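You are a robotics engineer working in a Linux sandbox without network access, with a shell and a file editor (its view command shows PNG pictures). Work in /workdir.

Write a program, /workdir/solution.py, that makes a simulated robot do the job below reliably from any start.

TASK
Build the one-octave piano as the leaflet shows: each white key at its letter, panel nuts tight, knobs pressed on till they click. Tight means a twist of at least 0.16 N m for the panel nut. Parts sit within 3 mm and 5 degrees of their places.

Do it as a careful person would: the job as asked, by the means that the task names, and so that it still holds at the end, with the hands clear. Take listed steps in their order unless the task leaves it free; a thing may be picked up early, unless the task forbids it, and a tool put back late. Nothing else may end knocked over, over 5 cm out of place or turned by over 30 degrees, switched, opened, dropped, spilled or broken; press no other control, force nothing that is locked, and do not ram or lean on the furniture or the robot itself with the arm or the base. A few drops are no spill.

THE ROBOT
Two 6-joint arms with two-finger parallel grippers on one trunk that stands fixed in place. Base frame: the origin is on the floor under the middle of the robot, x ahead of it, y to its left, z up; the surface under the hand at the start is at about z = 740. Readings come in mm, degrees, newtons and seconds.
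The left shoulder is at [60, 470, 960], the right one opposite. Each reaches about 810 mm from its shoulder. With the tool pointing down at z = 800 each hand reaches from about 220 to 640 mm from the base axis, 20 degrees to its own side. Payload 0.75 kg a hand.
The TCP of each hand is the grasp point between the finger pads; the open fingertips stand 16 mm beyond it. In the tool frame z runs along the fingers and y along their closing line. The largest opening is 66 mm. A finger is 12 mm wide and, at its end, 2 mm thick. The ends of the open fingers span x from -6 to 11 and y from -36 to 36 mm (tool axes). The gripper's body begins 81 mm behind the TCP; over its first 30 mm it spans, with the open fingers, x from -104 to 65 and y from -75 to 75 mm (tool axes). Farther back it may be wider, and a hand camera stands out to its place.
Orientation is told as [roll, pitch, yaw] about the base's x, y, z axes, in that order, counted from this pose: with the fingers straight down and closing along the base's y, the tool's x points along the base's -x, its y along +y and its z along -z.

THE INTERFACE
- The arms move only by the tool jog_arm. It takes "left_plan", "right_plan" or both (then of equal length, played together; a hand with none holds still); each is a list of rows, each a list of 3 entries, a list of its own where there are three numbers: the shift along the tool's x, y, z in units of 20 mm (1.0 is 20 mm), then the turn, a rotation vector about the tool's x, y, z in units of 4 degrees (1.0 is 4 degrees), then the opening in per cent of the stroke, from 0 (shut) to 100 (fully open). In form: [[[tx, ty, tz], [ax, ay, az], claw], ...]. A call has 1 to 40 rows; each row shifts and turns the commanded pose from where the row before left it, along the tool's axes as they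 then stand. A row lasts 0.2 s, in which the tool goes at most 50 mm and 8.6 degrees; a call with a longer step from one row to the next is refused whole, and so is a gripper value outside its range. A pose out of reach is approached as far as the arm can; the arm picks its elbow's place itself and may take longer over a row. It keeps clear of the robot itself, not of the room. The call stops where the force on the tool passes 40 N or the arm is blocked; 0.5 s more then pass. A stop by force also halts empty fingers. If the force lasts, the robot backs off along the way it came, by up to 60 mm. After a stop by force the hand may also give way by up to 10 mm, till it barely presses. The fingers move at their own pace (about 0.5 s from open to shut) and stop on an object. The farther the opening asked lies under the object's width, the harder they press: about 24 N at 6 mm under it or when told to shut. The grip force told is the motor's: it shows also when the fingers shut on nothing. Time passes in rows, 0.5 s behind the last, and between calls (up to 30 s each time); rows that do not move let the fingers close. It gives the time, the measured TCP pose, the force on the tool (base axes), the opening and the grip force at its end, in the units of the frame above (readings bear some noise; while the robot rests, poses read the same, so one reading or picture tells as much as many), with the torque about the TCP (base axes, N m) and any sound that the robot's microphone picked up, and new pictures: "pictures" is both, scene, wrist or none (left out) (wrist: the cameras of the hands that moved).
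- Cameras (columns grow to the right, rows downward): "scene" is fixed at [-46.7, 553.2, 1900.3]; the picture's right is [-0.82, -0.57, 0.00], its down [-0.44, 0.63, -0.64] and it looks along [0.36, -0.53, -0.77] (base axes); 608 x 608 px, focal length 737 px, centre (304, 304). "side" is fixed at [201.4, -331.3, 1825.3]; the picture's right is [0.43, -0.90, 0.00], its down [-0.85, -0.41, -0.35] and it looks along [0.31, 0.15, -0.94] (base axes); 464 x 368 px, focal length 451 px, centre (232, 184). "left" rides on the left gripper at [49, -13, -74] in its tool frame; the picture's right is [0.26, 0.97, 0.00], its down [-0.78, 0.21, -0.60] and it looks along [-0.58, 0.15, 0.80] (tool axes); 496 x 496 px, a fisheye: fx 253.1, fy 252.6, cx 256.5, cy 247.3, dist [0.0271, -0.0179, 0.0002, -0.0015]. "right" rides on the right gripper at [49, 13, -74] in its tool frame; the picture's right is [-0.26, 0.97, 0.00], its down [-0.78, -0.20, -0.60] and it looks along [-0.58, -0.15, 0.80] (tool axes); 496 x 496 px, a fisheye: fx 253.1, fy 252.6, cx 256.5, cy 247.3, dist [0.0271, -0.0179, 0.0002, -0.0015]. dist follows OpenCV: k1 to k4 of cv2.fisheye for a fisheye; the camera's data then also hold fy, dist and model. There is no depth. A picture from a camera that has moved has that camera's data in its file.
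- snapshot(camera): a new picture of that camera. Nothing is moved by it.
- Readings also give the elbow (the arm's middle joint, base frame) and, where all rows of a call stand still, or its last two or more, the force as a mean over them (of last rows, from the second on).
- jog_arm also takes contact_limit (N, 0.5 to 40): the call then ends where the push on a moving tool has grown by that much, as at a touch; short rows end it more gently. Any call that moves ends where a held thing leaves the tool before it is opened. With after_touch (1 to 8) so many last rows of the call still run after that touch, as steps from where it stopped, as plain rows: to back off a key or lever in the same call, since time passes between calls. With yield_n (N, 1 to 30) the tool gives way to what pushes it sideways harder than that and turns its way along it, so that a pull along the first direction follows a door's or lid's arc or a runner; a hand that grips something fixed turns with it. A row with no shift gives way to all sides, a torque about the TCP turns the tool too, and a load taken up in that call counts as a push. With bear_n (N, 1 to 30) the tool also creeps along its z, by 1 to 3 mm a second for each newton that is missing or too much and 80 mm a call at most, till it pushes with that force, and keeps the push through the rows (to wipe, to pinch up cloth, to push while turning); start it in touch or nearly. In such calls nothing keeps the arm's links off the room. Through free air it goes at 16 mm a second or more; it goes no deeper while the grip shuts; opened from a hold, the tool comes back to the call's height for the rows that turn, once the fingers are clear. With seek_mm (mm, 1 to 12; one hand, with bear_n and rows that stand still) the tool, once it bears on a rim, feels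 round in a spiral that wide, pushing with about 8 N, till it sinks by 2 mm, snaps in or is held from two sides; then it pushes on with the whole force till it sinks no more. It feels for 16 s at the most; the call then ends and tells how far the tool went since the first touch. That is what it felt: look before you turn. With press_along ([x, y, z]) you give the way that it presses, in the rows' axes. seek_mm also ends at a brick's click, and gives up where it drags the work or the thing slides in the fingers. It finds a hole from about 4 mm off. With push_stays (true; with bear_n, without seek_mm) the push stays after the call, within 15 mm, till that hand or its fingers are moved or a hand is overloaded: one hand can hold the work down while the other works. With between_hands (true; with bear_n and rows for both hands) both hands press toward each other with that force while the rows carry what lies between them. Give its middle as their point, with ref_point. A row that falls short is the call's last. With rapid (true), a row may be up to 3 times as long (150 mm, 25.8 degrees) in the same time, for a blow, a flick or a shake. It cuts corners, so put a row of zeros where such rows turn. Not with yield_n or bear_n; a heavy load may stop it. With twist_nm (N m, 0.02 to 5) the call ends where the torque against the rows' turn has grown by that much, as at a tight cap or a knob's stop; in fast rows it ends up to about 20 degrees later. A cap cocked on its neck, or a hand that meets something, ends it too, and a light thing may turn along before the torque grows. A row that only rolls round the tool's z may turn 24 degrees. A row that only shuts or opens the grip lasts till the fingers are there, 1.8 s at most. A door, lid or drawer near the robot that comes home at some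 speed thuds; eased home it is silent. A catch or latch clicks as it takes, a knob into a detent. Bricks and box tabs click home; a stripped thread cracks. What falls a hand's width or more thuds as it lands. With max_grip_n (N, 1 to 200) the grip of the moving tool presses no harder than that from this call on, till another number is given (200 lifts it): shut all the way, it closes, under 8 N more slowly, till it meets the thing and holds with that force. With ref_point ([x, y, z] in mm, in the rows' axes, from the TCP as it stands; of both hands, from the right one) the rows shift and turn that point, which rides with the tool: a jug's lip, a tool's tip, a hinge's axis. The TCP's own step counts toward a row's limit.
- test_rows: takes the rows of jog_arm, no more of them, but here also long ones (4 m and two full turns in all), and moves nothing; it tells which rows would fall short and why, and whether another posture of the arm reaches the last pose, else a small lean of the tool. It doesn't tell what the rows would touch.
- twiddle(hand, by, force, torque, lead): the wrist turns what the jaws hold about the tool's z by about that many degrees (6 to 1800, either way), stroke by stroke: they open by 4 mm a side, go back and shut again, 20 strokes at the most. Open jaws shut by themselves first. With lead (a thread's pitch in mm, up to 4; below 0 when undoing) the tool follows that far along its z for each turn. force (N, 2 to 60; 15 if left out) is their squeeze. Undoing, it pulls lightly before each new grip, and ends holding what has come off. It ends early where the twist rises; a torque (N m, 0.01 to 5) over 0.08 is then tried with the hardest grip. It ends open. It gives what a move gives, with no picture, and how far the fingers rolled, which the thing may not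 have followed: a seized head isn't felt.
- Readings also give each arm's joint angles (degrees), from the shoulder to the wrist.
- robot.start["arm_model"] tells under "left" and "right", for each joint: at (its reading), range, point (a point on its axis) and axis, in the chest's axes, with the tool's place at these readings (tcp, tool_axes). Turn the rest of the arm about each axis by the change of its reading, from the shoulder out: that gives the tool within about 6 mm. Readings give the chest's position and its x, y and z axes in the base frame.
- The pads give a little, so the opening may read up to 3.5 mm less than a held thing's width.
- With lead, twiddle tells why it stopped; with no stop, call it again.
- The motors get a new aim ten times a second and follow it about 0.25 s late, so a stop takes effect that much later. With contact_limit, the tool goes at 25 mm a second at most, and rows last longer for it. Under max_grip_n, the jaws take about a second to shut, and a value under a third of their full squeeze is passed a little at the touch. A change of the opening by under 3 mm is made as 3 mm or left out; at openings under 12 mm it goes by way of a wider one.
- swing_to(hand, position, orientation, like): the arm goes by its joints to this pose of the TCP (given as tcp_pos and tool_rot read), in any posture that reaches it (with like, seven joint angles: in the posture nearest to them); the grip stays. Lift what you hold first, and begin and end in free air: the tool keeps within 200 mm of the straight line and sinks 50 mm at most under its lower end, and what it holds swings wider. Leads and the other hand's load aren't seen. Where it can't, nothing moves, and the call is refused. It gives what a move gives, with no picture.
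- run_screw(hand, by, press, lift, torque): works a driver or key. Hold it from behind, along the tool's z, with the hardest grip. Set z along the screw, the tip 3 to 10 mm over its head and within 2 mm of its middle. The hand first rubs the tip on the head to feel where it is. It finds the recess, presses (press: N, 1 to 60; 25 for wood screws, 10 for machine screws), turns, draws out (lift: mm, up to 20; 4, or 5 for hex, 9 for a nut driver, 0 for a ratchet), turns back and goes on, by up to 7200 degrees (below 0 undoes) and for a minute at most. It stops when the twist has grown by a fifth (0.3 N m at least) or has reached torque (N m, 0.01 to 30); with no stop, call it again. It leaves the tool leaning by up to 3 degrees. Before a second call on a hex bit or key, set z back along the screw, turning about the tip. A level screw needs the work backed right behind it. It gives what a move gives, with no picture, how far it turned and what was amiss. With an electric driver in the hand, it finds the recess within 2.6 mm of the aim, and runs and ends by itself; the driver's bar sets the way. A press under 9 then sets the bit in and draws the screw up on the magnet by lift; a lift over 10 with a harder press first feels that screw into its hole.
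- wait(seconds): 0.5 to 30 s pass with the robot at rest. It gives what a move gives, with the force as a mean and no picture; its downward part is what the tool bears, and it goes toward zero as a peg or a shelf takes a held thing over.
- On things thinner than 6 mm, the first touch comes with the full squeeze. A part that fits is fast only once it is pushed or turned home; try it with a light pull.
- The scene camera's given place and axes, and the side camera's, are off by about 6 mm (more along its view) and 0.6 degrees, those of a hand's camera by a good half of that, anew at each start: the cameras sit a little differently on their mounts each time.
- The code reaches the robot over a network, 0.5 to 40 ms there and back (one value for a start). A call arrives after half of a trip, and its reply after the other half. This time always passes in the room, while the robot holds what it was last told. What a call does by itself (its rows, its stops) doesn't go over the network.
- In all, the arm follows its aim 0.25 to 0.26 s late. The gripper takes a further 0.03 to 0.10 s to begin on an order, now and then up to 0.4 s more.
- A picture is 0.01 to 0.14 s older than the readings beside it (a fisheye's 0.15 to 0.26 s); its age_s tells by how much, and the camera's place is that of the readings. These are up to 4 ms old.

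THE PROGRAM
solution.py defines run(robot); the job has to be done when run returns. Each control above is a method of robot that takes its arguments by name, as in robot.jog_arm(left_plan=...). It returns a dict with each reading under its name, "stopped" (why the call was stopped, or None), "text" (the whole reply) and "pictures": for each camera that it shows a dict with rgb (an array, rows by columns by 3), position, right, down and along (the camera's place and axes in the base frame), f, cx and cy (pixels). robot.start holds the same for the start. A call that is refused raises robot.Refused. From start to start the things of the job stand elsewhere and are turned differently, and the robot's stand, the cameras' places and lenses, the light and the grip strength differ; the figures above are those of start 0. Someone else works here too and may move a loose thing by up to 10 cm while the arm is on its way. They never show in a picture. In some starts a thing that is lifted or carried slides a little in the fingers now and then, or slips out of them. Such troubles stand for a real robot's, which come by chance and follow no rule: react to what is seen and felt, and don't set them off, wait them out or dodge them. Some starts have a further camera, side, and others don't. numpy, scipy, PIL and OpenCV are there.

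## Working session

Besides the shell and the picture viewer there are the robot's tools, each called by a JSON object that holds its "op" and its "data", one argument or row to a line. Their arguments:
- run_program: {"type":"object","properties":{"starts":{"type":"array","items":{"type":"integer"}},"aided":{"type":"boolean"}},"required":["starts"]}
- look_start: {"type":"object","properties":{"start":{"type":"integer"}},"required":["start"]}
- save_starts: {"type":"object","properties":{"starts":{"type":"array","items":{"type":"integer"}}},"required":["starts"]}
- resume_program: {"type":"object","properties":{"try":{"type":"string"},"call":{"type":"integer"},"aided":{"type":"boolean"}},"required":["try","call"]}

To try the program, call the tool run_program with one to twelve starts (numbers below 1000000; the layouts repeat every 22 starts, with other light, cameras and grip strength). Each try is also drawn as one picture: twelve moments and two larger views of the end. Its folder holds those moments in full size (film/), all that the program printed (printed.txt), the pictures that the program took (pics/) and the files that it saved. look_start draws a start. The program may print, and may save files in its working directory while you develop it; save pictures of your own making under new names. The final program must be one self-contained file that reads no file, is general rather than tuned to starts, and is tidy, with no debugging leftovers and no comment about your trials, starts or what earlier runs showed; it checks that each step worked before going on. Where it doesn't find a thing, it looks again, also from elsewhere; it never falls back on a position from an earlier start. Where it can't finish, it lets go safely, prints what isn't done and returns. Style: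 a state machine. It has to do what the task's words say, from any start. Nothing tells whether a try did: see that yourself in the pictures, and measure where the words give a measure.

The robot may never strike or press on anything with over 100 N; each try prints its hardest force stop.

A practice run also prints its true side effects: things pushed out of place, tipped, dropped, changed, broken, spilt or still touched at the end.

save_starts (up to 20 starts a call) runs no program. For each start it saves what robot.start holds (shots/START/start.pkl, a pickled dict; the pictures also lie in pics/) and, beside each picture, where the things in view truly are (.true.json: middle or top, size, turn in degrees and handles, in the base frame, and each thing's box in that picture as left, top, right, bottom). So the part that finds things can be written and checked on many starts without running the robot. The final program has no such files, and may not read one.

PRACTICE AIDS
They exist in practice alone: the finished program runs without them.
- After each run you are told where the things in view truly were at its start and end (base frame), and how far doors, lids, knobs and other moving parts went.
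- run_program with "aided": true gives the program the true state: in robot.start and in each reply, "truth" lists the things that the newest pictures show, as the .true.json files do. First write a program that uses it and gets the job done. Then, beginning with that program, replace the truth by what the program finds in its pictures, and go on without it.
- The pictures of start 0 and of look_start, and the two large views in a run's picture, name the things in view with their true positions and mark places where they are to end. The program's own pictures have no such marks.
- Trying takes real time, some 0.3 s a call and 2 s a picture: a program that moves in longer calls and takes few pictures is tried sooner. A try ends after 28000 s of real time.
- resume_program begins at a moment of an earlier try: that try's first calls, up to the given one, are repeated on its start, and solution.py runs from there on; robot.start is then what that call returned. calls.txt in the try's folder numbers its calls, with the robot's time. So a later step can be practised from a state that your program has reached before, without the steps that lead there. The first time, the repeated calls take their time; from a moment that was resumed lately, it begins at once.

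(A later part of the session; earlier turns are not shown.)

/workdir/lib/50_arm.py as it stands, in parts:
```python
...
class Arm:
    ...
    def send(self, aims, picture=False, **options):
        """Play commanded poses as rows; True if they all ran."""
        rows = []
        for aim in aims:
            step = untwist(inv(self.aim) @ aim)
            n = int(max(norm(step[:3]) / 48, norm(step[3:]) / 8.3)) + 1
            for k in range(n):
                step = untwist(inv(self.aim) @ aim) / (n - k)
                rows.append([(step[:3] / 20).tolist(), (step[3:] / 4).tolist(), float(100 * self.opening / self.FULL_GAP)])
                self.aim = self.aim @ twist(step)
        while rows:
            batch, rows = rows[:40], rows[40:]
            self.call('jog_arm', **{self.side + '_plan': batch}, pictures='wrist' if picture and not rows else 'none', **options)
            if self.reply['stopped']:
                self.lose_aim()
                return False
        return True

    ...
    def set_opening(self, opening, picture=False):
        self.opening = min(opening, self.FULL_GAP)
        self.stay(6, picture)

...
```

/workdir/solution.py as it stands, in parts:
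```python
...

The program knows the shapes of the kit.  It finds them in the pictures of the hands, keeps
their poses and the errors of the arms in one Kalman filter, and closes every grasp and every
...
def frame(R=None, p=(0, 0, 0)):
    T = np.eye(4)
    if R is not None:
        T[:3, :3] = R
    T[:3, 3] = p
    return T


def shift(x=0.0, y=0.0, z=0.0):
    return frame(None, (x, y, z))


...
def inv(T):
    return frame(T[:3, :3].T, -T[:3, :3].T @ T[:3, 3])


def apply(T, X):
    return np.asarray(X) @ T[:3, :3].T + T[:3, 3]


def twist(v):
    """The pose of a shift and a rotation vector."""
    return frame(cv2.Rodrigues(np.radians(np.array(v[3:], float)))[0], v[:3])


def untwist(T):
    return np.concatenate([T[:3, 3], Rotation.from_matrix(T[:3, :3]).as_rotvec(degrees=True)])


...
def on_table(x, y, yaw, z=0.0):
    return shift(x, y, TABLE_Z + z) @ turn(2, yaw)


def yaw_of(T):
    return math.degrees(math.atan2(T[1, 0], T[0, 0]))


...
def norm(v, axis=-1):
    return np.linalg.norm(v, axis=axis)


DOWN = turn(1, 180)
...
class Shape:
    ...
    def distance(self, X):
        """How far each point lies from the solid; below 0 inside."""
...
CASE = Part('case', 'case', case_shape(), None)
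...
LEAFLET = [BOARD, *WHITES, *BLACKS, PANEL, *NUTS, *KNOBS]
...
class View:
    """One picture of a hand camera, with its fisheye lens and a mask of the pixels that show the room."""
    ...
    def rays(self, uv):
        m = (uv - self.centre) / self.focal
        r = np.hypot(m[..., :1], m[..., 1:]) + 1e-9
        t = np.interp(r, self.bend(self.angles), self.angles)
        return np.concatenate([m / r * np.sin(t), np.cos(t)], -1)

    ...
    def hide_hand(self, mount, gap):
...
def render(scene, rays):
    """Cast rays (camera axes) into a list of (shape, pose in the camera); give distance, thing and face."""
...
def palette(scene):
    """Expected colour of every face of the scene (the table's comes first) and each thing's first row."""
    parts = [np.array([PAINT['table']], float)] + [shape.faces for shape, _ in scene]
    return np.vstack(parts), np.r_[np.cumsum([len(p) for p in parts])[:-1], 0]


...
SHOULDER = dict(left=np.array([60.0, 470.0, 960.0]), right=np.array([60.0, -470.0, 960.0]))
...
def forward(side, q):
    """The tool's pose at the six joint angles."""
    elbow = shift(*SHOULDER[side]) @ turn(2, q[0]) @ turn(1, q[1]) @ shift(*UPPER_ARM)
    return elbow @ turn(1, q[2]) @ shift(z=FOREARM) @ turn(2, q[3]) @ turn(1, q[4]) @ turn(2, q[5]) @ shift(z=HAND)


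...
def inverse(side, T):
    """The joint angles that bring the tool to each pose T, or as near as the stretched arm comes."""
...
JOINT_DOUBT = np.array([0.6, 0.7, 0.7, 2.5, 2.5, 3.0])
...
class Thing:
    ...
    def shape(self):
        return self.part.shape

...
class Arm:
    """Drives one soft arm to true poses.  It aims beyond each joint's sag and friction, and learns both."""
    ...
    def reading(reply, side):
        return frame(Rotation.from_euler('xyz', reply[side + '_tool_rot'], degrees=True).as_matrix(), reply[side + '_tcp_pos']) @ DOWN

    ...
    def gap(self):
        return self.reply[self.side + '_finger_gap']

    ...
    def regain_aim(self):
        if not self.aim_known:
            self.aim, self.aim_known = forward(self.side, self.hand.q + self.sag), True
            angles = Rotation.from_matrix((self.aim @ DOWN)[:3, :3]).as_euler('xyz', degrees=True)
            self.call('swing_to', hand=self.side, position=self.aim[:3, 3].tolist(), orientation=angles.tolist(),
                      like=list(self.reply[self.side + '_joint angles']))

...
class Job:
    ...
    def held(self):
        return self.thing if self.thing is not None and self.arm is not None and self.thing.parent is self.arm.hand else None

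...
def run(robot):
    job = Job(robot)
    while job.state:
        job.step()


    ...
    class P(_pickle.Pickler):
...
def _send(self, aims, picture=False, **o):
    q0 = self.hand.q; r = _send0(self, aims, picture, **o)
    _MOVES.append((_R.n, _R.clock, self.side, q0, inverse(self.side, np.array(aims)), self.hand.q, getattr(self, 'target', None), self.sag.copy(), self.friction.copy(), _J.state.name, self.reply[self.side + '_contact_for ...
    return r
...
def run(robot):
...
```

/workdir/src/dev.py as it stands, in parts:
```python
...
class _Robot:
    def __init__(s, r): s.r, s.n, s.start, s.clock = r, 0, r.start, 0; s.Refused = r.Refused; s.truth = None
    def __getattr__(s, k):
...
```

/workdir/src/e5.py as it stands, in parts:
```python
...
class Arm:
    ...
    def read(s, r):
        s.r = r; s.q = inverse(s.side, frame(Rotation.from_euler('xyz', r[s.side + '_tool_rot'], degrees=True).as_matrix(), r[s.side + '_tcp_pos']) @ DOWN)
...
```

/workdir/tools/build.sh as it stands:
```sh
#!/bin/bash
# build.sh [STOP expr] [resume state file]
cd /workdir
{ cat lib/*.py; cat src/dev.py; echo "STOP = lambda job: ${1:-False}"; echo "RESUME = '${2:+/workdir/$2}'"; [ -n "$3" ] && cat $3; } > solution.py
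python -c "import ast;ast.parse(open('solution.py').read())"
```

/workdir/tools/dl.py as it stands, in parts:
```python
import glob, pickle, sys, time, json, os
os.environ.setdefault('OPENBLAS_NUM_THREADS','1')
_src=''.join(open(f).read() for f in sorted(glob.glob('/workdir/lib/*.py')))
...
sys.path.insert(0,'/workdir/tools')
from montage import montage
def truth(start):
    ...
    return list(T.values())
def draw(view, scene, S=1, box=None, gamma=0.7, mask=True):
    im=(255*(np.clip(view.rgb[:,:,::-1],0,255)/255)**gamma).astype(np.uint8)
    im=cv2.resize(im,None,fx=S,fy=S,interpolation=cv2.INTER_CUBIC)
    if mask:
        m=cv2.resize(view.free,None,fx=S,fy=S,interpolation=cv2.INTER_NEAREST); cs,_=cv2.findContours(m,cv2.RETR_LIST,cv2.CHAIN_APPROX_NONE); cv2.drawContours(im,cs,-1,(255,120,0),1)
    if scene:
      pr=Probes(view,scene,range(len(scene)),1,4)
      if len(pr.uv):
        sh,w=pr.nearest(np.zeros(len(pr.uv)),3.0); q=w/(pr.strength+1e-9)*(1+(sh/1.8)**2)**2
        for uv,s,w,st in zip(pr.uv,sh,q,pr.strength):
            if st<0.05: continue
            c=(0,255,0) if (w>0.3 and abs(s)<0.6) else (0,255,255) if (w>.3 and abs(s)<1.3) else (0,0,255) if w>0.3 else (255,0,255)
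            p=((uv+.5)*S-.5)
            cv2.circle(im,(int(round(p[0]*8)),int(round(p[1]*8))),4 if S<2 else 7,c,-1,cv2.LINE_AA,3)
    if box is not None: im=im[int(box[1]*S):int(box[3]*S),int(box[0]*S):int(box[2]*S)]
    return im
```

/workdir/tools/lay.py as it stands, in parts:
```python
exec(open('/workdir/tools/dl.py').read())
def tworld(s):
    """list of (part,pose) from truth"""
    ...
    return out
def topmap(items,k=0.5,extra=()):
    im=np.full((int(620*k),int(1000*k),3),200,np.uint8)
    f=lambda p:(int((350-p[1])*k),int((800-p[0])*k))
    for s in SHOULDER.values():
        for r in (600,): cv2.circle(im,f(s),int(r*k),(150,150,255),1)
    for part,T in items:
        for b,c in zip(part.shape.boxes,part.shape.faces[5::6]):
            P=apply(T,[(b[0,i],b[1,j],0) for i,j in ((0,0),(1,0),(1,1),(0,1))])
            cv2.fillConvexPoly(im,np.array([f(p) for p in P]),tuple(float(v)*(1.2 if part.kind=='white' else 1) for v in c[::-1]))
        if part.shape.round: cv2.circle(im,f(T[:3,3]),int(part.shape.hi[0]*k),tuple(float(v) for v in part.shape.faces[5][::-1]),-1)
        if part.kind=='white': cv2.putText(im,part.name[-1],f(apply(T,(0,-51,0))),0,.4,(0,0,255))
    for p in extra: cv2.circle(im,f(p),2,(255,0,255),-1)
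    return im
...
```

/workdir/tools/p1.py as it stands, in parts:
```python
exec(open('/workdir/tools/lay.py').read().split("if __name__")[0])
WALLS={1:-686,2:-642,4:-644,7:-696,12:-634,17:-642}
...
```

{"op": "run_program", "data": {
  "starts": [0,4],
  "aided": true
}}

```text
start 0: the program ran to its end; ended at 0 s after 0 calls; force stops 0; side effects: none; picture: runs/010_start0/film.png
truly, at the start (base frame, mm): piano case middle [590.0, -127.0, 773.0], turned -92.0 degrees; contact board middle [455.0, -93.0, 745.0], turned -88.0 degrees; white piano key middle [570.0, -360.0, 752.0], turned -91.0 degrees; white piano key middle [406.0, 41.0, 752.0], turned -84.0 degrees; white piano key middle [626.0, 177.0, 752.0], turned -120.0 degrees; white piano key middle [608.0, -298.0, 752.0], turned -82.0 degrees; white piano key middle [425.0, -395.0, 752.0], turned -93.0 degrees; white piano key middle [630.0, 254.0, 752.0], turned -90.0 degrees; white piano key middle [405.0, -296.0, 752.0], turned 77.0 degrees; wide piano key middle [585.0, 40.0, 752.0], turned -98.0 degrees; black piano key middle [621.0, 91.0, 752.0], turned -88.0 degrees; black piano key middle [476.0, 97.0, 752.0], turned -98.0 degrees; black piano key middle [707.0, -425.0, 752.0], turned -55.0 degrees; black piano key middle [503.0, 217.0, 752.0], turned -72.0 degrees; black piano key middle [686.0, -522.0, 752.0], turned -10.0 degrees; top panel middle [366.0, -126.0, 758.0], turned -95.0 degrees
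truly, at the end (base frame, mm): piano case middle [590.0, -127.0, 773.0], turned -92.0 degrees; contact board middle [455.0, -93.0, 745.0], turned -88.0 degrees; white piano key middle [570.0, -360.0, 752.0], turned -91.0 degrees; white piano key middle [406.0, 41.0, 752.0], turned -84.0 degrees; white piano key middle [626.0, 177.0, 752.0], turned -120.0 degrees; white piano key middle [608.0, -298.0, 752.0], turned -82.0 degrees; white piano key middle [425.0, -395.0, 752.0], turned -93.0 degrees; white piano key middle [630.0, 254.0, 752.0], turned -90.0 degrees; white piano key middle [405.0, -296.0, 752.0], turned 77.0 degrees; wide piano key middle [585.0, 40.0, 752.0], turned -98.0 degrees; black piano key middle [621.0, 91.0, 752.0], turned -88.0 degrees; black piano key middle [476.0, 97.0, 752.0], turned -98.0 degrees; black piano key middle [707.0, -425.0, 752.0], turned -55.0 degrees; black piano key middle [503.0, 217.0, 752.0], turned -72.0 degrees; black piano key middle [686.0, -522.0, 752.0], turned -10.0 degrees; top panel middle [366.0, -126.0, 758.0], turned -95.0 degrees
Traceback (most recent call last):
  File "solution.py", line 1734, in run
    _dump((job, _R.n, getattr(_R, 'looks', 0)), 'state/%04d_%s.pkl' % (_R.n, job.state.name), _R)
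    ~~~~~^^^^^^^^^^^^^^^^^^^^^^^^^^^^^^^^^^^^^^^^^^^^^^^^^^^^^^^^^^^^^^^^^^^^^^^^^^^^^^^^^^^^^^^^
  File "solution.py", line 1666, in _dump
    with open(path, 'wb') as f: P(f).dump(obj)
                                ~~~~~~~~~^^^^^
AttributeError: Can't get local object '_Robot.__getattr__.<locals>.g'

start 4: the program ran to its end; ended at 0 s after 0 calls; force stops 0; side effects: none; picture: runs/010_start4/film.png
truly, at the start (base frame, mm): piano case middle [574.0, -155.0, 773.0], turned -95.0 degrees; contact board middle [422.0, -157.0, 745.0], turned -93.0 degrees; white piano key middle [548.0, -359.0, 752.0], turned -86.0 degrees; white piano key middle [391.0, 23.0, 752.0], turned -95.0 degrees; white piano key middle [538.0, 139.0, 752.0], turned -91.0 degrees; white piano key middle [546.0, -316.0, 752.0], turned -91.0 degrees; white piano key middle [398.0, -377.0, 752.0], turned -70.0 degrees; white piano key middle [565.0, 222.0, 752.0], turned 47.0 degrees; white piano key middle [352.0, -290.0, 752.0], turned -93.0 degrees; wide piano key middle [630.0, 38.0, 752.0], turned -79.0 degrees; black piano key middle [548.0, 96.0, 752.0], turned -99.0 degrees; black piano key middle [365.0, 86.0, 752.0], turned 84.0 degrees; black piano key middle [574.0, -448.0, 752.0], turned 43.0 degrees; black piano key middle [395.0, 167.0, 752.0], turned -118.0 degrees; black piano key middle [530.0, -545.0, 752.0], turned 172.0 degrees; top panel middle [316.0, -128.0, 758.0], turned -94.0 degrees
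truly, at the end (base frame, mm): piano case middle [574.0, -155.0, 773.0], turned -95.0 degrees; contact board middle [422.0, -157.0, 745.0], turned -93.0 degrees; white piano key middle [548.0, -359.0, 752.0], turned -86.0 degrees; white piano key middle [391.0, 23.0, 752.0], turned -95.0 degrees; white piano key middle [538.0, 139.0, 752.0], turned -91.0 degrees; white piano key middle [546.0, -316.0, 752.0], turned -91.0 degrees; white piano key middle [398.0, -377.0, 752.0], turned -70.0 degrees; white piano key middle [565.0, 222.0, 752.0], turned 47.0 degrees; white piano key middle [352.0, -290.0, 752.0], turned -93.0 degrees; wide piano key middle [630.0, 38.0, 752.0], turned -79.0 degrees; black piano key middle [548.0, 96.0, 752.0], turned -99.0 degrees; black piano key middle [365.0, 86.0, 752.0], turned 84.0 degrees; black piano key middle [574.0, -448.0, 752.0], turned 43.0 degrees; black piano key middle [395.0, 167.0, 752.0], turned -118.0 degrees; black piano key middle [530.0, -545.0, 752.0], turned 172.0 degrees; top panel middle [316.0, -128.0, 758.0], turned -94.0 degrees
Traceback (most recent call last):
  File "solution.py", line 1734, in run
    _dump((job, _R.n, getattr(_R, 'looks', 0)), 'state/%04d_%s.pkl' % (_R.n, job.state.name), _R)
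    ~~~~~^^^^^^^^^^^^^^^^^^^^^^^^^^^^^^^^^^^^^^^^^^^^^^^^^^^^^^^^^^^^^^^^^^^^^^^^^^^^^^^^^^^^^^^^
  File "solution.py", line 1666, in _dump
    with open(path, 'wb') as f: P(f).dump(obj)
                                ~~~~~~~~~^^^^^
AttributeError: Can't get local object '_Robot.__getattr__.<locals>.g'
```

```bash
cd /workdir; sed -i 's/s.Refused = r.Refused; s.truth = None/s.Refused = r.Refused; s.truth = None; s.looks = 0/' src/dev.py; tools/build.sh "len(job.todo)<=len(LEAFLET)-3"
```

```text
(no output)
```

{"op": "run_program", "data": {
  "starts": [4],
  "aided": true
}}

```text
start 4: the program ran to its end; ended at 26 s after 10 calls; force stops 0; side effects: none; picture: runs/011_start4/film.png
truly, at the start (base frame, mm): piano case middle [574.0, -155.0, 773.0], turned -95.0 degrees; contact board middle [422.0, -157.0, 745.0], turned -93.0 degrees; white piano key middle [548.0, -359.0, 752.0], turned -86.0 degrees; white piano key middle [391.0, 23.0, 752.0], turned -95.0 degrees; white piano key middle [538.0, 139.0, 752.0], turned -91.0 degrees; white piano key middle [546.0, -316.0, 752.0], turned -91.0 degrees; white piano key middle [398.0, -377.0, 752.0], turned -70.0 degrees; white piano key middle [565.0, 222.0, 752.0], turned 47.0 degrees; white piano key middle [352.0, -290.0, 752.0], turned -93.0 degrees; wide piano key middle [630.0, 38.0, 752.0], turned -79.0 degrees; black piano key middle [548.0, 96.0, 752.0], turned -99.0 degrees; black piano key middle [365.0, 86.0, 752.0], turned 84.0 degrees; black piano key middle [574.0, -448.0, 752.0], turned 43.0 degrees; black piano key middle [395.0, 167.0, 752.0], turned -118.0 degrees; black piano key middle [530.0, -545.0, 752.0], turned 172.0 degrees; top panel middle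 [316.0, -128.0, 758.0], turned -94.0 degrees
truly, at the end (base frame, mm): piano case middle [574.0, -155.0, 773.0], turned -95.0 degrees; contact board middle [422.0, -157.0, 745.0], turned -93.0 degrees; white piano key middle [548.0, -359.0, 752.0], turned -86.0 degrees; white piano key middle [391.0, 23.0, 752.0], turned -95.0 degrees; white piano key middle [538.0, 139.0, 752.0], turned -91.0 degrees; white piano key middle [546.0, -316.0, 752.0], turned -91.0 degrees; white piano key middle [398.0, -377.0, 752.0], turned -70.0 degrees; white piano key middle [565.0, 222.0, 752.0], turned 47.0 degrees; white piano key middle [352.0, -290.0, 752.0], turned -93.0 degrees; wide piano key middle [630.0, 38.0, 752.0], turned -79.0 degrees; black piano key middle [548.0, 96.0, 752.0], turned -99.0 degrees; black piano key middle [365.0, 86.0, 752.0], turned 84.0 degrees; black piano key middle [574.0, -448.0, 752.0], turned 43.0 degrees; black piano key middle [395.0, 167.0, 752.0], turned -118.0 degrees; black piano key middle [530.0, -545.0, 752.0], turned 172.0 degrees; top panel middle [316.0, -128.0, 758.0], turned -94.0 degrees
nce(X[:, X[..., 2].min(0) < TABLE_Z + 90], [held, WALL, LEAFLET_STAND]).min() > 12 and X[..., 2].min() > TABLE_Z + 33:
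       ~~~~~~~~~~~~~~^^^^^^^^^^^^^^^^^^^^^^^^^^^^^^^^^^^^^^^^^^^^^^^^^^^^^^^^^^^^^^^^^^^^
  File "solution.py", line 1240, in clearance
    return least.min(1)
           ~~~~~~~~~^^^
    return umr_minimum(a, axis, None, out, keepdims, initial, where)
ValueError: zero-size array to reduction operation minimum which has no identity
```

```bash
cd /workdir; cat $(ls -d runs/*_start4 | tail -1)/log.txt | cut -c1-260
```

```text
[0 0s] SURVEY contact board 
[10 26s] look 0010_001 r 4.0s jump 8.1 case 0.68/453  +case +contact board +key G +key B +key D +black key 1 +yellow knob poor: 
[10 26s] look 0010_002 r 2.2s jump 2.2 case 0.73/500  +key F +black key 2 +left nut poor: 
[10 26s] look 0010_003 r 1.7s jump 2.3 case 0.68/251  +black key 3 +red knob poor: 
[10 26s] look 0010_004 r 1.3s jump 1.5 case 0.79/207  poor: 
[10 26s] look 0010_005 r 1.3s jump 1.6 case 0.00/0  +right nut poor: 
[10 26s] look 0010_006 r 1.3s jump 0.5 case 0.73/130  poor: 
[10 26s] look 0010_007 r 1.3s jump 0.5 case 0.67/446  +top panel poor: 
[10 26s] Traceback (most recent call last):
  File "solution.py", line 1741, in run
    job.step()
    ~~~~~~~~^^
  File "solution.py", line 1424, in step
    self.state = getattr(self, self.state.name.lower())()
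                 ~~~~~~~~~~~~~~~~~~~~~~~~~~~~~~~~~~~~~~^^
  File "solution.py", line 1502, in survey
    arm, shots = self.use(side), []
                 ~~~~~~~~^^^^^^
  File "solution.py", line 1443, in use
    self.travel(PARK[self.arm.side])
    ~~~~~~~~~~~^^^^^^^^^^^^^^^^^^^^^
  File "solution.py", line 1448, in travel
    way = self.planner.way(self.arm.side, goal, self.arm.opening if self.held is None else self.arm.gap, self.held)
  File "solution.py", line 1396, in way
    if self.clearance(X[:, X[..., 2].min(0) < TABLE_Z + 90], [held, WALL, LEAFLET_STAND]).min() > 12 and X[..., 2].min() > TABLE_Z + 33:
       ~~~~~~~~~~~~~~^^^^^^^^^^^^^^^^^^^^^^^^^^^^^^^^^^^^^^^^^^^^^^^^^^^^^^^^^^^^^^^^^^^^
  File "solution.py", line 1240, in clearance
    return least.min(1)
           ~~~~~~~~~^^^
    return umr_minimum(a, axis, None, out, keepdims, initial, where)
ValueError: zero-size array to reduction operation minimum which has no identity

[10 26s] end; real 38 s, cpu 14 s
```

```bash
cd /workdir; sed -i 's/        return least.min(1)/        return least.min(1, initial=up_to)/' lib/60_plan.py
cat > tools/mock.py <<'E'
"""mock.py START [events]: runs solution.py on a kinematic mock in tmp/mock"""
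import sys, os, json, glob, pickle, shutil
os.environ.setdefault('OPENBLAS_NUM_THREADS','1')
exec(compile(open('/workdir/solution.py').read(),'/workdir/solution.py','exec'))
exec(''.join(l for l in open('/workdir/tools/dl.py').read().split('from montage import montage')[1].split('def draw')[0]))
exec(open('/workdir/tools/lay.py').read().split('\n',1)[1].split('def topmap')[0])
class Refused(Exception): pass
class Mock:
    Refused=Refused
    def __init__(s,n,events):
        st=pickle.load(open(f'/workdir/shots/{n}/start.pkl','rb')); s.st=st; s.rng=np.random.default_rng(n); s.events=events; s.n=0
        s.T={p:T for p,T in tworld(n)}; P=lambda x,y:min(norm(T[:2,3]-(x,y))-.8*p.shape.radius for p,T in s.T.items())
        for p in LEAFLET:
            while p not in s.T:
                x,y=s.rng.uniform(350,560),(s.rng.uniform(-540,-400) if p.kind!='green' else s.rng.uniform(150,280))
                if P(x,y)>p.shape.radius+5: s.T[p]=on_table(x,y,-90)
        s.cmd={h:Arm.reading(st,h) for h in SHOULDER}; s.q={h:inverse(h,s.cmd[h]) for h in SHOULDER}; s.gap=dict(left=66.,right=66.); s.held={}; s.inside={}; s.clock=0
        s.off={h:s.rng.normal(size=6)*JOINT_DOUBT*.6 for h in SHOULDER}
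        s.mount={h:inv(s.cmd[h])@View(st['pictures'][h]).told for h in SHOULDER}; s.rays={}; s.start=s.reply([])
    def tool(s,h): return forward(h,s.q[h]+s.off[h])
    def pic(s,h):
        d=dict(s.st['pictures'][h]); v=View(d); cam=s.tool(h)@s.mount[h]
        if h not in s.rays: r,c=np.indices((496,496)); s.rays[h]=v.rays(np.dstack([c,r]).reshape(-1,2).astype(float))
        scene=[(p.shape,inv(cam)@T) for p,T in s.T.items()]; _,t,f=render(scene,s.rays[h]); col,first=palette(scene)
        im=col[first[t]+f].reshape(496,496,3).astype(np.float32); v.hide_hand(s.mount[h],s.gap[h]); im[cv2.dilate(v.free,np.ones((7,7),np.uint8))==0]=25
        told=forward(h,s.q[h])@s.mount[h]; d.update(rgb=(cv2.GaussianBlur(im,(0,0),.8)+s.rng.normal(size=im.shape)*2).clip(0,255).astype(np.uint8),position=told[:3,3],right=told[:3,0],down=told[:3,1],along=told[:3,2]); return d
    def reply(s,pics,stopped=None,**k):
        r=dict(stopped=stopped,text='',clock=s.clock,pictures={h:s.pic(h) for h in pics},**k); s.n+=1
        for h in SHOULDER:
            T=forward(h,s.q[h]); r.update({h+'_tcp_pos':T[:3,3],h+'_tool_rot':Rotation.from_matrix((T@DOWN)[:3,:3]).as_euler('xyz',degrees=True),h+'_finger_gap':s.gap[h],h+'_contact_force':[0,0,0],h+'_ft_torque':[0,0,0],h+'_joint angles':[0]*7})
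        for e in s.events.get(s.n,()): e(s)
        return r
    def go(s,h):
        a=inverse(h,s.cmd[h])-(0,-.7,-.3,0,-.1,0); f=np.array([.13,.6,.4,.12,.15,.1]); s.q[h]=np.clip(s.q[h],a-f,a+f)
        if h in s.held:
            p,L=s.held[h]; T=s.tool(h)@L; s.T[p]=on_table(*T[:2,3],yaw_of(T)) if p is CASE else T
            for c,L in s.inside.items(): s.T[c]=s.T[CASE]@L
    def drop(s,h):
        p,_=s.held.pop(h); T=s.T[p]
        for o in LEAFLET:
            if p is not CASE and o.kind==p.kind and norm(untwist(inv(s.T[CASE]@o.seat)@T)[:2])<2: s.inside[p]=o.seat; s.T[p]=s.T[CASE]@o.seat; print('  mock: seated',p.name,'at',o.name,untwist(inv(s.T[p])@T)); return
        s.T[p]=on_table(*T[:2,3],yaw_of(T))
    def claw(s,h,g):
        if h in s.held:
            if g>s.gap[h]: s.drop(h); s.gap[h]=g
            return
        if g<1:
            ys=np.arange(-s.gap[h]/2,s.gap[h]/2,.2); X=apply(s.tool(h),np.c_[0*ys+3.7,ys,0*ys+13.5])
            for p,T in s.T.items():
                k=p.shape.distance(apply(inv(T),X))<0
                if k.any():
                    s.gap[h]=k.sum()*.2-1; s.inside.pop(p,None); s.held[h]=(p,shift(y=-ys[k].mean()*(p is not CASE))@inv(s.tool(h))@T); return
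        s.gap[h]=g
    def jog_arm(s,left_plan=None,right_plan=None,pictures='none',**k):
        h,rows=('left',left_plan) if left_plan else ('right',right_plan); assert 1<=len(rows)<=40
        for t,a,c in rows:
            assert norm(np.array(t))<=2.5 and norm(np.array(a))*4<=8.6 and 0<=c<=100
            s.cmd[h]=s.cmd[h]@twist(np.r_[np.array(t)*20,np.array(a)*4]); s.go(h); s.claw(h,c*.66); s.clock+=.2
        return s.reply([h] if pictures=='wrist' else [])
    def swing_to(s,hand,position,orientation,like):
        s.cmd[hand]=frame(Rotation.from_euler('xyz',orientation,degrees=True).as_matrix(),position)@DOWN; s.go(hand); return s.reply([])
    def snapshot(s,camera): return s.reply([camera])
n=int(sys.argv[1]); d=f'/workdir/tmp/mock{n}'; shutil.rmtree(d,ignore_errors=True); os.makedirs(d); os.chdir(d)
robot=Mock(n,eval(sys.argv[2]) if len(sys.argv)>2 else {}); calibrate_mount=lambda v,told,gap:told
run(robot)
E
tools/build.sh "len(job.todo)<=5"; time python tools/mock.py 4; tail -50 tmp/mock4/log.txt | cut -c1-200
```

```text
  mock: seated contact board at contact board [-0.09  0.08  0.1   0.07  0.01  0.  ]
  mock: seated key C at key C [-0.15 -0.15 -0.02  0.04  0.19  0.02]
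  mock: seated key D at key D [-0.14 -0.16 -0.   -0.05  0.03  0.01]
  mock: seated key E at key E [ 0.06  0.34  0.05  0.05 -0.04 -0.03]
  mock: seated key F at key F [0.06 0.06 5.95 0.09 0.06 0.04]
  mock: seated key G at key G [-0.    0.   -0.06  0.01  0.    0.03]
  mock: seated key A at key A [-0.03 -0.02 -0.1   0.05  0.07  0.05]
  mock: seated key B at key B [-0.1   0.19  0.02  0.03  0.04 -0.  ]
  mock: seated wide key C at wide key C [ 0.1   0.13  5.86 -0.04  0.02 -0.03]
  mock: seated black key 2 at black key 1 [-0.21 -0.19 -0.04 -0.05  0.06  0.04]
  mock: seated black key 3 at black key 2 [-0.03 -0.02  0.   -0.19  0.   -0.03]
  mock: seated black key 5 at black key 3 [-0.15 -0.16  0.07 -0.22 -0.   -0.05]
  mock: seated black key 1 at black key 4 [ 0.04 -0.02  0.03 -0.27 -0.02 -0.05]
  mock: seated black key 4 at black key 5 [-0.07 -0.13 -0.01 -0.28 -0.02 -0.04]
^^^^^^^^^^^^^^^^^^^^^^^^^^^^^^^^^^^^^^^^^^^^^^^^^^^^^^^^^^^^^^^^^^^^^^^^^^^^^^^^^^^^^^^^^^^^^^^^^^
  File "/workdir/solution.py", line 1060, in call
    self.reply = getattr(self.robot, control)(**arguments)
                 ~~~~~~~~~~~~~~~~~~~~~~~~~~~~^^^^^^^^^^^^^
  File "/workdir/solution.py", line 1677, in g
    rep = f(**a); s.n += 1; s.clock = rep.get('clock', s.clock)
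  File "/workdir/tools/mock.py", line 57, in jog_arm
    assert norm(np.array(t))<=2.5 and norm(np.array(a))*4<=8.6 and 0<=c<=100
           ^^^^^^^^^^^^^^^^^^^^^^^^^^^^^^^^^^^^^^^^^^^^^^^^^^^^^^^^^^^^^^^^^
AssertionError

[389 610s]    in hand [ 0.01 -0.03 -0.01  0.03 -0.22 -0.06] to seat [-0.07 -0.11  0.01 -0.04 -0.04 -0.01]
[391 612s] CHECK black key 5 
[393 614s] look 0393_100 r 0.5s jump 0.0 case 0.97/308 black key 5 0.93/99 poor: 
[393 614s]    seated [-0.04  0.11 -0.23  0.27  0.17  0.05]
[393 614s] PULL top panel tip [107.5  33.   37. ] from [ 444.89 -166.12] -98 to [ 443.18 -225.01] -101
[394 616s] look 0394_101 r 0.3s jump 0.1 case 0.98/217 case 0.98/217 poor: 
[395 617s]    settle 0.1 -> 0.06 in 0
[396 618s]    settle 0.1 -> 0.08 in 0
[402 627s] look 0402_102 r 0.5s jump 0.1 case 0.96/422 case 0.96/422 poor: 
[402 627s] PICK top panel right tip [0.  0.  1.2] lean -0 head 0 span 58 open 70 
[403 632s] look 0403_103 r 0.3s jump 0.0 case 0.96/110 top panel 0.98/298 poor: 
[403 632s] Traceback (most recent call last):
  File "/workdir/solution.py", line 1741, in run
    job.step()
    ~~~~~~~~^^
  File "/workdir/solution.py", line 1424, in step
    self.state = getattr(self, self.state.name.lower())()
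                 ~~~~~~~~~~~~~~~~~~~~~~~~~~~~~~~~~~~~~~^^
  File "/workdir/solution.py", line 1572, in pick
    if not self.come_down(thing, grip, self.leg.opening):
           ~~~~~~~~~~~~~~^^^^^^^^^^^^^^^^^^^^^^^^^^^^^^^
  File "/workdir/solution.py", line 1474, in come_down
    arm.move(frame(above[:3, :3], (*above[:2, 3], arm.pose[2, 3] - 4)), above, step=8)
    ~~~~~~~~^^^^^^^^^^^^^^^^^^^^^^^^^^^^^^^^^^^^^^^^^^^^^^^^^^^^^^^^^^^^^^^^^^^^^^^^^^
  File "/workdir/solution.py", line 1113, in move
    self.follow(poses[1:], picture, free)
    ~~~~~~~~~~~^^^^^^^^^^^^^^^^^^^^^^^^^^
  File "/workdir/solution.py", line 1715, in _follow
    self.target = self.hand.readings_for(poses[-1]); return _follow0(self, poses, *a, **k)
                                                            ~~~~~~~~^^^^^^^^^^^^^^^^^^^^^^
  File "/workdir/solution.py", line 1098, in follow
    if not self.send(aims + aims[-1:] * (3 if picture else 1), picture):
           ~~~~~~~~~^^^^^^^^^^^^^^^^^^^^^^^^^^^^^^^^^^^^^^^^^^^^^^^^^^^
  File "/workdir/solution.py", line 1711, in _send
    q0 = self.hand.q; r = _send0(self, aims, picture, **o)
                          ~~~~~~^^^^^^^^^^^^^^^^^^^^^^^^^^
  File "/workdir/solution.py", line 1087, in send
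    self.call('jog_arm', **{self.side + '_plan': batch}, pictures='wrist' if picture and not rows else 'none', **options)
    ~~~~~~~~~^^^^^^^^^^^^^^^^^^^^^^^^^^^^^^^^^^^^^^^^^^^^^^^^^^^^^^^^^^^^^^^^^^^^^^^^^^^^^^^^^^^^^^^^^^^^^^^^^^^^^^^^^^^^
  File "/workdir/solution.py", line 1060, in call
    self.reply = getattr(self.robot, control)(**arguments)
                 ~~~~~~~~~~~~~~~~~~~~~~~~~~~~^^^^^^^^^^^^^
  File "/workdir/solution.py", line 1677, in g
    rep = f(**a); s.n += 1; s.clock = rep.get('clock', s.clock)
  File "/workdir/tools/mock.py", line 57, in jog_arm
    assert norm(np.array(t))<=2.5 and norm(np.array(a))*4<=8.6 and 0<=c<=100
           ^^^^^^^^^^^^^^^^^^^^^^^^^^^^^^^^^^^^^^^^^^^^^^^^^^^^^^^^^^^^^^^^^
AssertionError

[403 632s] end; real 84 s, cpu 84 s
real	1m24.788s
user	1m23.423s
sys	0m0.391s
```

```bash
cd /workdir; python - <<'E'
p='/workdir/lib/50_arm.py'; s=open(p).read()
s=s.replace("float(100 * self.opening / self.FULL_GAP)]","100 * float(min(self.opening / self.FULL_GAP, 1))]").replace("self.opening = min(opening, self.FULL_GAP)","self.opening = opening")
open(p,'w').write(s)
E
tools/build.sh "len(job.todo)<=len(LEAFLET)-5"
```

```text
(no output)
```

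{"op": "run_program", "data": {
  "starts": [4,0],
  "aided": true
}}

```text
start 4: the program ran to its end; ended at 233 s after 59 calls; force stops 0; side effects: none; picture: runs/012_start4/film.png
truly, at the start (base frame, mm): piano case middle [574.0, -155.0, 773.0], turned -95.0 degrees; contact board middle [422.0, -157.0, 745.0], turned -93.0 degrees; white piano key middle [548.0, -359.0, 752.0], turned -86.0 degrees; white piano key middle [391.0, 23.0, 752.0], turned -95.0 degrees; white piano key middle [538.0, 139.0, 752.0], turned -91.0 degrees; white piano key middle [546.0, -316.0, 752.0], turned -91.0 degrees; white piano key middle [398.0, -377.0, 752.0], turned -70.0 degrees; white piano key middle [565.0, 222.0, 752.0], turned 47.0 degrees; white piano key middle [352.0, -290.0, 752.0], turned -93.0 degrees; wide piano key middle [630.0, 38.0, 752.0], turned -79.0 degrees; black piano key middle [548.0, 96.0, 752.0], turned -99.0 degrees; black piano key middle [365.0, 86.0, 752.0], turned 84.0 degrees; black piano key middle [574.0, -448.0, 752.0], turned 43.0 degrees; black piano key middle [395.0, 167.0, 752.0], turned -118.0 degrees; black piano key middle [530.0, -545.0, 752.0], turned 172.0 degrees; top panel middle [316.0, -128.0, 758.0], turned -94.0 degrees
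truly, at the end (base frame, mm): piano case middle [574.0, -155.0, 773.0], turned -95.0 degrees; contact board middle [422.0, -157.0, 745.0], turned -93.0 degrees; white piano key middle [548.0, -359.0, 752.0], turned -86.0 degrees; white piano key middle [391.0, 23.0, 752.0], turned -95.0 degrees; white piano key middle [538.0, 139.0, 752.0], turned -91.0 degrees; white piano key middle [546.0, -316.0, 752.0], turned -91.0 degrees; white piano key middle [398.0, -377.0, 752.0], turned -70.0 degrees; white piano key middle [565.0, 222.0, 752.0], turned 47.0 degrees; white piano key middle [352.0, -290.0, 752.0], turned -93.0 degrees; wide piano key middle [630.0, 38.0, 752.0], turned -79.0 degrees; black piano key middle [548.0, 96.0, 752.0], turned -99.0 degrees; black piano key middle [365.0, 86.0, 752.0], turned 84.0 degrees; black piano key middle [574.0, -448.0, 752.0], turned 43.0 degrees; black piano key middle [395.0, 167.0, 752.0], turned -118.0 degrees; black piano key middle [530.0, -545.0, 752.0], turned 172.0 degrees; top panel middle [316.0, -128.0, 758.0], turned -94.0 degrees
Not done: contact board, key C, key D, key E, key F, key G, key A, key B, wide key C, black key 1, black key 2, black key 3, black key 4, black key 5, top panel, left nut, right nut, red knob, yellow knob, green knob

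start 0: the program ran to its end; ended at 404 s after 234 calls; force stops 0; side effects: none; picture: runs/012_start0/film.png
truly, at the start (base frame, mm): piano case middle [590.0, -127.0, 773.0], turned -92.0 degrees; contact board middle [455.0, -93.0, 745.0], turned -88.0 degrees; white piano key middle [570.0, -360.0, 752.0], turned -91.0 degrees; white piano key middle [406.0, 41.0, 752.0], turned -84.0 degrees; white piano key middle [626.0, 177.0, 752.0], turned -120.0 degrees; white piano key middle [608.0, -298.0, 752.0], turned -82.0 degrees; white piano key middle [425.0, -395.0, 752.0], turned -93.0 degrees; white piano key middle [630.0, 254.0, 752.0], turned -90.0 degrees; white piano key middle [405.0, -296.0, 752.0], turned 77.0 degrees; wide piano key middle [585.0, 40.0, 752.0], turned -98.0 degrees; black piano key middle [621.0, 91.0, 752.0], turned -88.0 degrees; black piano key middle [476.0, 97.0, 752.0], turned -98.0 degrees; black piano key middle [707.0, -425.0, 752.0], turned -55.0 degrees; black piano key middle [503.0, 217.0, 752.0], turned -72.0 degrees; black piano key middle [686.0, -522.0, 752.0], turned -10.0 degrees; top panel middle [366.0, -126.0, 758.0], turned -95.0 degrees
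truly, at the end (base frame, mm): piano case middle [504.0, -163.0, 773.0], turned -91.0 degrees; contact board middle [472.0, -161.0, 755.0], turned -91.0 degrees; white piano key middle [495.0, -79.0, 772.0], turned -91.0 degrees; white piano key middle [494.0, -103.0, 772.0], turned -92.0 degrees; white piano key middle [493.0, -128.0, 772.0], turned -91.0 degrees; white piano key middle [493.0, -151.0, 772.0], turned -91.0 degrees; white piano key middle [425.0, -395.0, 752.0], turned -93.0 degrees; white piano key middle [630.0, 254.0, 752.0], turned -90.0 degrees; white piano key middle [405.0, -296.0, 752.0], turned 77.0 degrees; wide piano key middle [585.0, 40.0, 752.0], turned -98.0 degrees; black piano key middle [619.0, 86.0, 752.0], turned -81.0 degrees; black piano key middle [476.0, 97.0, 752.0], turned -98.0 degrees; black piano key middle [707.0, -425.0, 752.0], turned -55.0 degrees; black piano key middle [503.0, 217.0, 752.0], turned -72.0 degrees; black piano key middle [686.0, -522.0, 752.0], turned -10.0 degrees; top panel middle [365.0, -127.0, 758.0], turned -95.0 degrees
```

```bash
cd /workdir; cat $(ls -d runs/*_start4 | tail -1)/log.txt | cut -c1-200 | sed 's/ poor: $//' | head -150
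```

```text
[0 0s] SURVEY contact board 
[10 26s] look 0010_001 r 3.9s jump 8.0 case 0.69/458  +case +contact board +key G +key B +key D +black key 1 +yellow knob
[10 26s] look 0010_002 r 2.2s jump 2.3 case 0.73/501  +key F +black key 2 +left nut
[10 26s] look 0010_003 r 1.7s jump 2.4 case 0.69/254  +black key 3 +red knob
[10 26s] look 0010_004 r 1.3s jump 1.4 case 0.79/190 
[10 26s] look 0010_005 r 1.3s jump 1.4 case 0.00/0  +right nut
[10 26s] look 0010_006 r 1.3s jump 0.6 case 0.73/129 
[10 26s] look 0010_007 r 1.4s jump 0.3 case 0.65/461  +top panel
[17 60s] look 0017_008 l 1.5s jump 7.6 case 0.76/22  +black key 4 +black key 5 +green knob
[17 60s] look 0017_009 l 0.9s jump 4.0 case 0.82/146  +key E
[17 60s] look 0017_010 l 1.0s jump 1.7 case 0.69/80  +key A +wide key C
[17 60s] look 0017_011 l 0.6s jump 3.4 case 0.80/20 
[17 60s] look 0017_012 l 0.7s jump 1.7 case 0.00/0 
[17 60s] look 0017_013 l 0.8s jump 0.9 case 0.46/51 
[17 60s] FIND contact board 
[18 70s] look 0018_014 l 0.5s jump 0.6 case 0.67/533 
[19 73s] look 0019_015 l 0.6s jump 1.2 case 0.67/443 
[20 76s] look 0020_016 l 0.5s jump 1.2 case 0.58/117 
[21 80s] look 0021_017 l 0.4s jump 0.7 case 0.69/360 
[22 83s] look 0022_018 l 0.4s jump 0.8 case 0.00/0 
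[23 87s] look 0023_019 l 0.4s jump 0.4 case 0.66/345 
[25 96s] look 0025_020 r 1.1s jump 0.3 case 0.76/289 
[26 100s] look 0026_021 r 0.8s jump 0.3 case 0.70/586 
[27 104s] look 0027_022 r 0.8s jump 0.5 case 0.61/309 
[28 108s] look 0028_023 r 0.6s jump 0.4 case 0.00/0 
[29 112s] look 0029_024 r 0.7s jump 0.4 case 0.00/0 
[30 116s] look 0030_025 r 0.7s jump 0.4 case 0.76/115 
[31 121s] look 0031_026 r 1.0s jump 0.1 case 0.79/91 
[32 128s] look 0032_027 r 0.7s jump 0.3 case 0.70/440 
[33 131s] look 0033_028 r 0.7s jump 0.3 case 0.65/578 
[34 135s] look 0034_029 r 0.6s jump 0.2 case 0.63/450 
[35 139s] look 0035_030 r 0.4s jump 0.5 case 0.66/177 
[36 143s] look 0036_031 r 0.9s jump 0.3 case 0.64/431 
[37 147s] look 0037_032 r 0.4s jump 0.7 case 0.63/339 
[38 151s] look 0038_033 r 0.7s jump 0.5 case 0.63/204 
[40 160s] look 0040_034 l 0.7s jump 0.4 case 0.72/128 
[41 164s] look 0041_035 l 0.5s jump 0.7 case 0.69/40 
[42 167s] look 0042_036 l 0.3s jump 0.6 case 0.00/0 
[43 171s] look 0043_037 l 0.3s jump 0.9 case 0.00/0  poor: black key 5 0.30/46
[44 174s] look 0044_038 l 0.5s jump 0.6 case 0.00/0 
[45 178s] look 0045_039 l 0.4s jump 0.7 case 0.67/60 
[46 183s] look 0046_040 l 0.6s jump 0.6 case 0.53/11 
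[47 186s] look 0047_041 l 0.4s jump 0.7 case 0.86/121 
[48 190s] look 0048_042 l 0.4s jump 0.5 case 0.72/13 
[49 193s] look 0049_043 l 0.3s jump 0.7 case 0.00/0 
[50 196s] look 0050_044 l 0.6s jump 0.7 case 0.00/0 
[51 200s] look 0051_045 l 0.8s jump 0.1 case 0.52/80 
[53 210s] look 0053_046 r 0.5s jump 0.6 case 0.62/470 
[54 213s] look 0054_047 r 0.7s jump 0.2 case 0.72/595 
[55 217s] look 0055_048 r 0.7s jump 0.3 case 0.74/261 
[56 221s] look 0056_049 r 0.8s jump 0.3 case 0.85/92 
[57 225s] look 0057_050 r 0.4s jump 0.3 case 0.00/0 
[58 229s] look 0058_051 r 0.6s jump 0.6 case 0.74/142 
[59 233s] look 0059_052 r 0.5s jump 0.0 case 0.65/445 
[59 233s] FINISH contact board 
[59 233s] end; real 263 s, cpu 44 s
```

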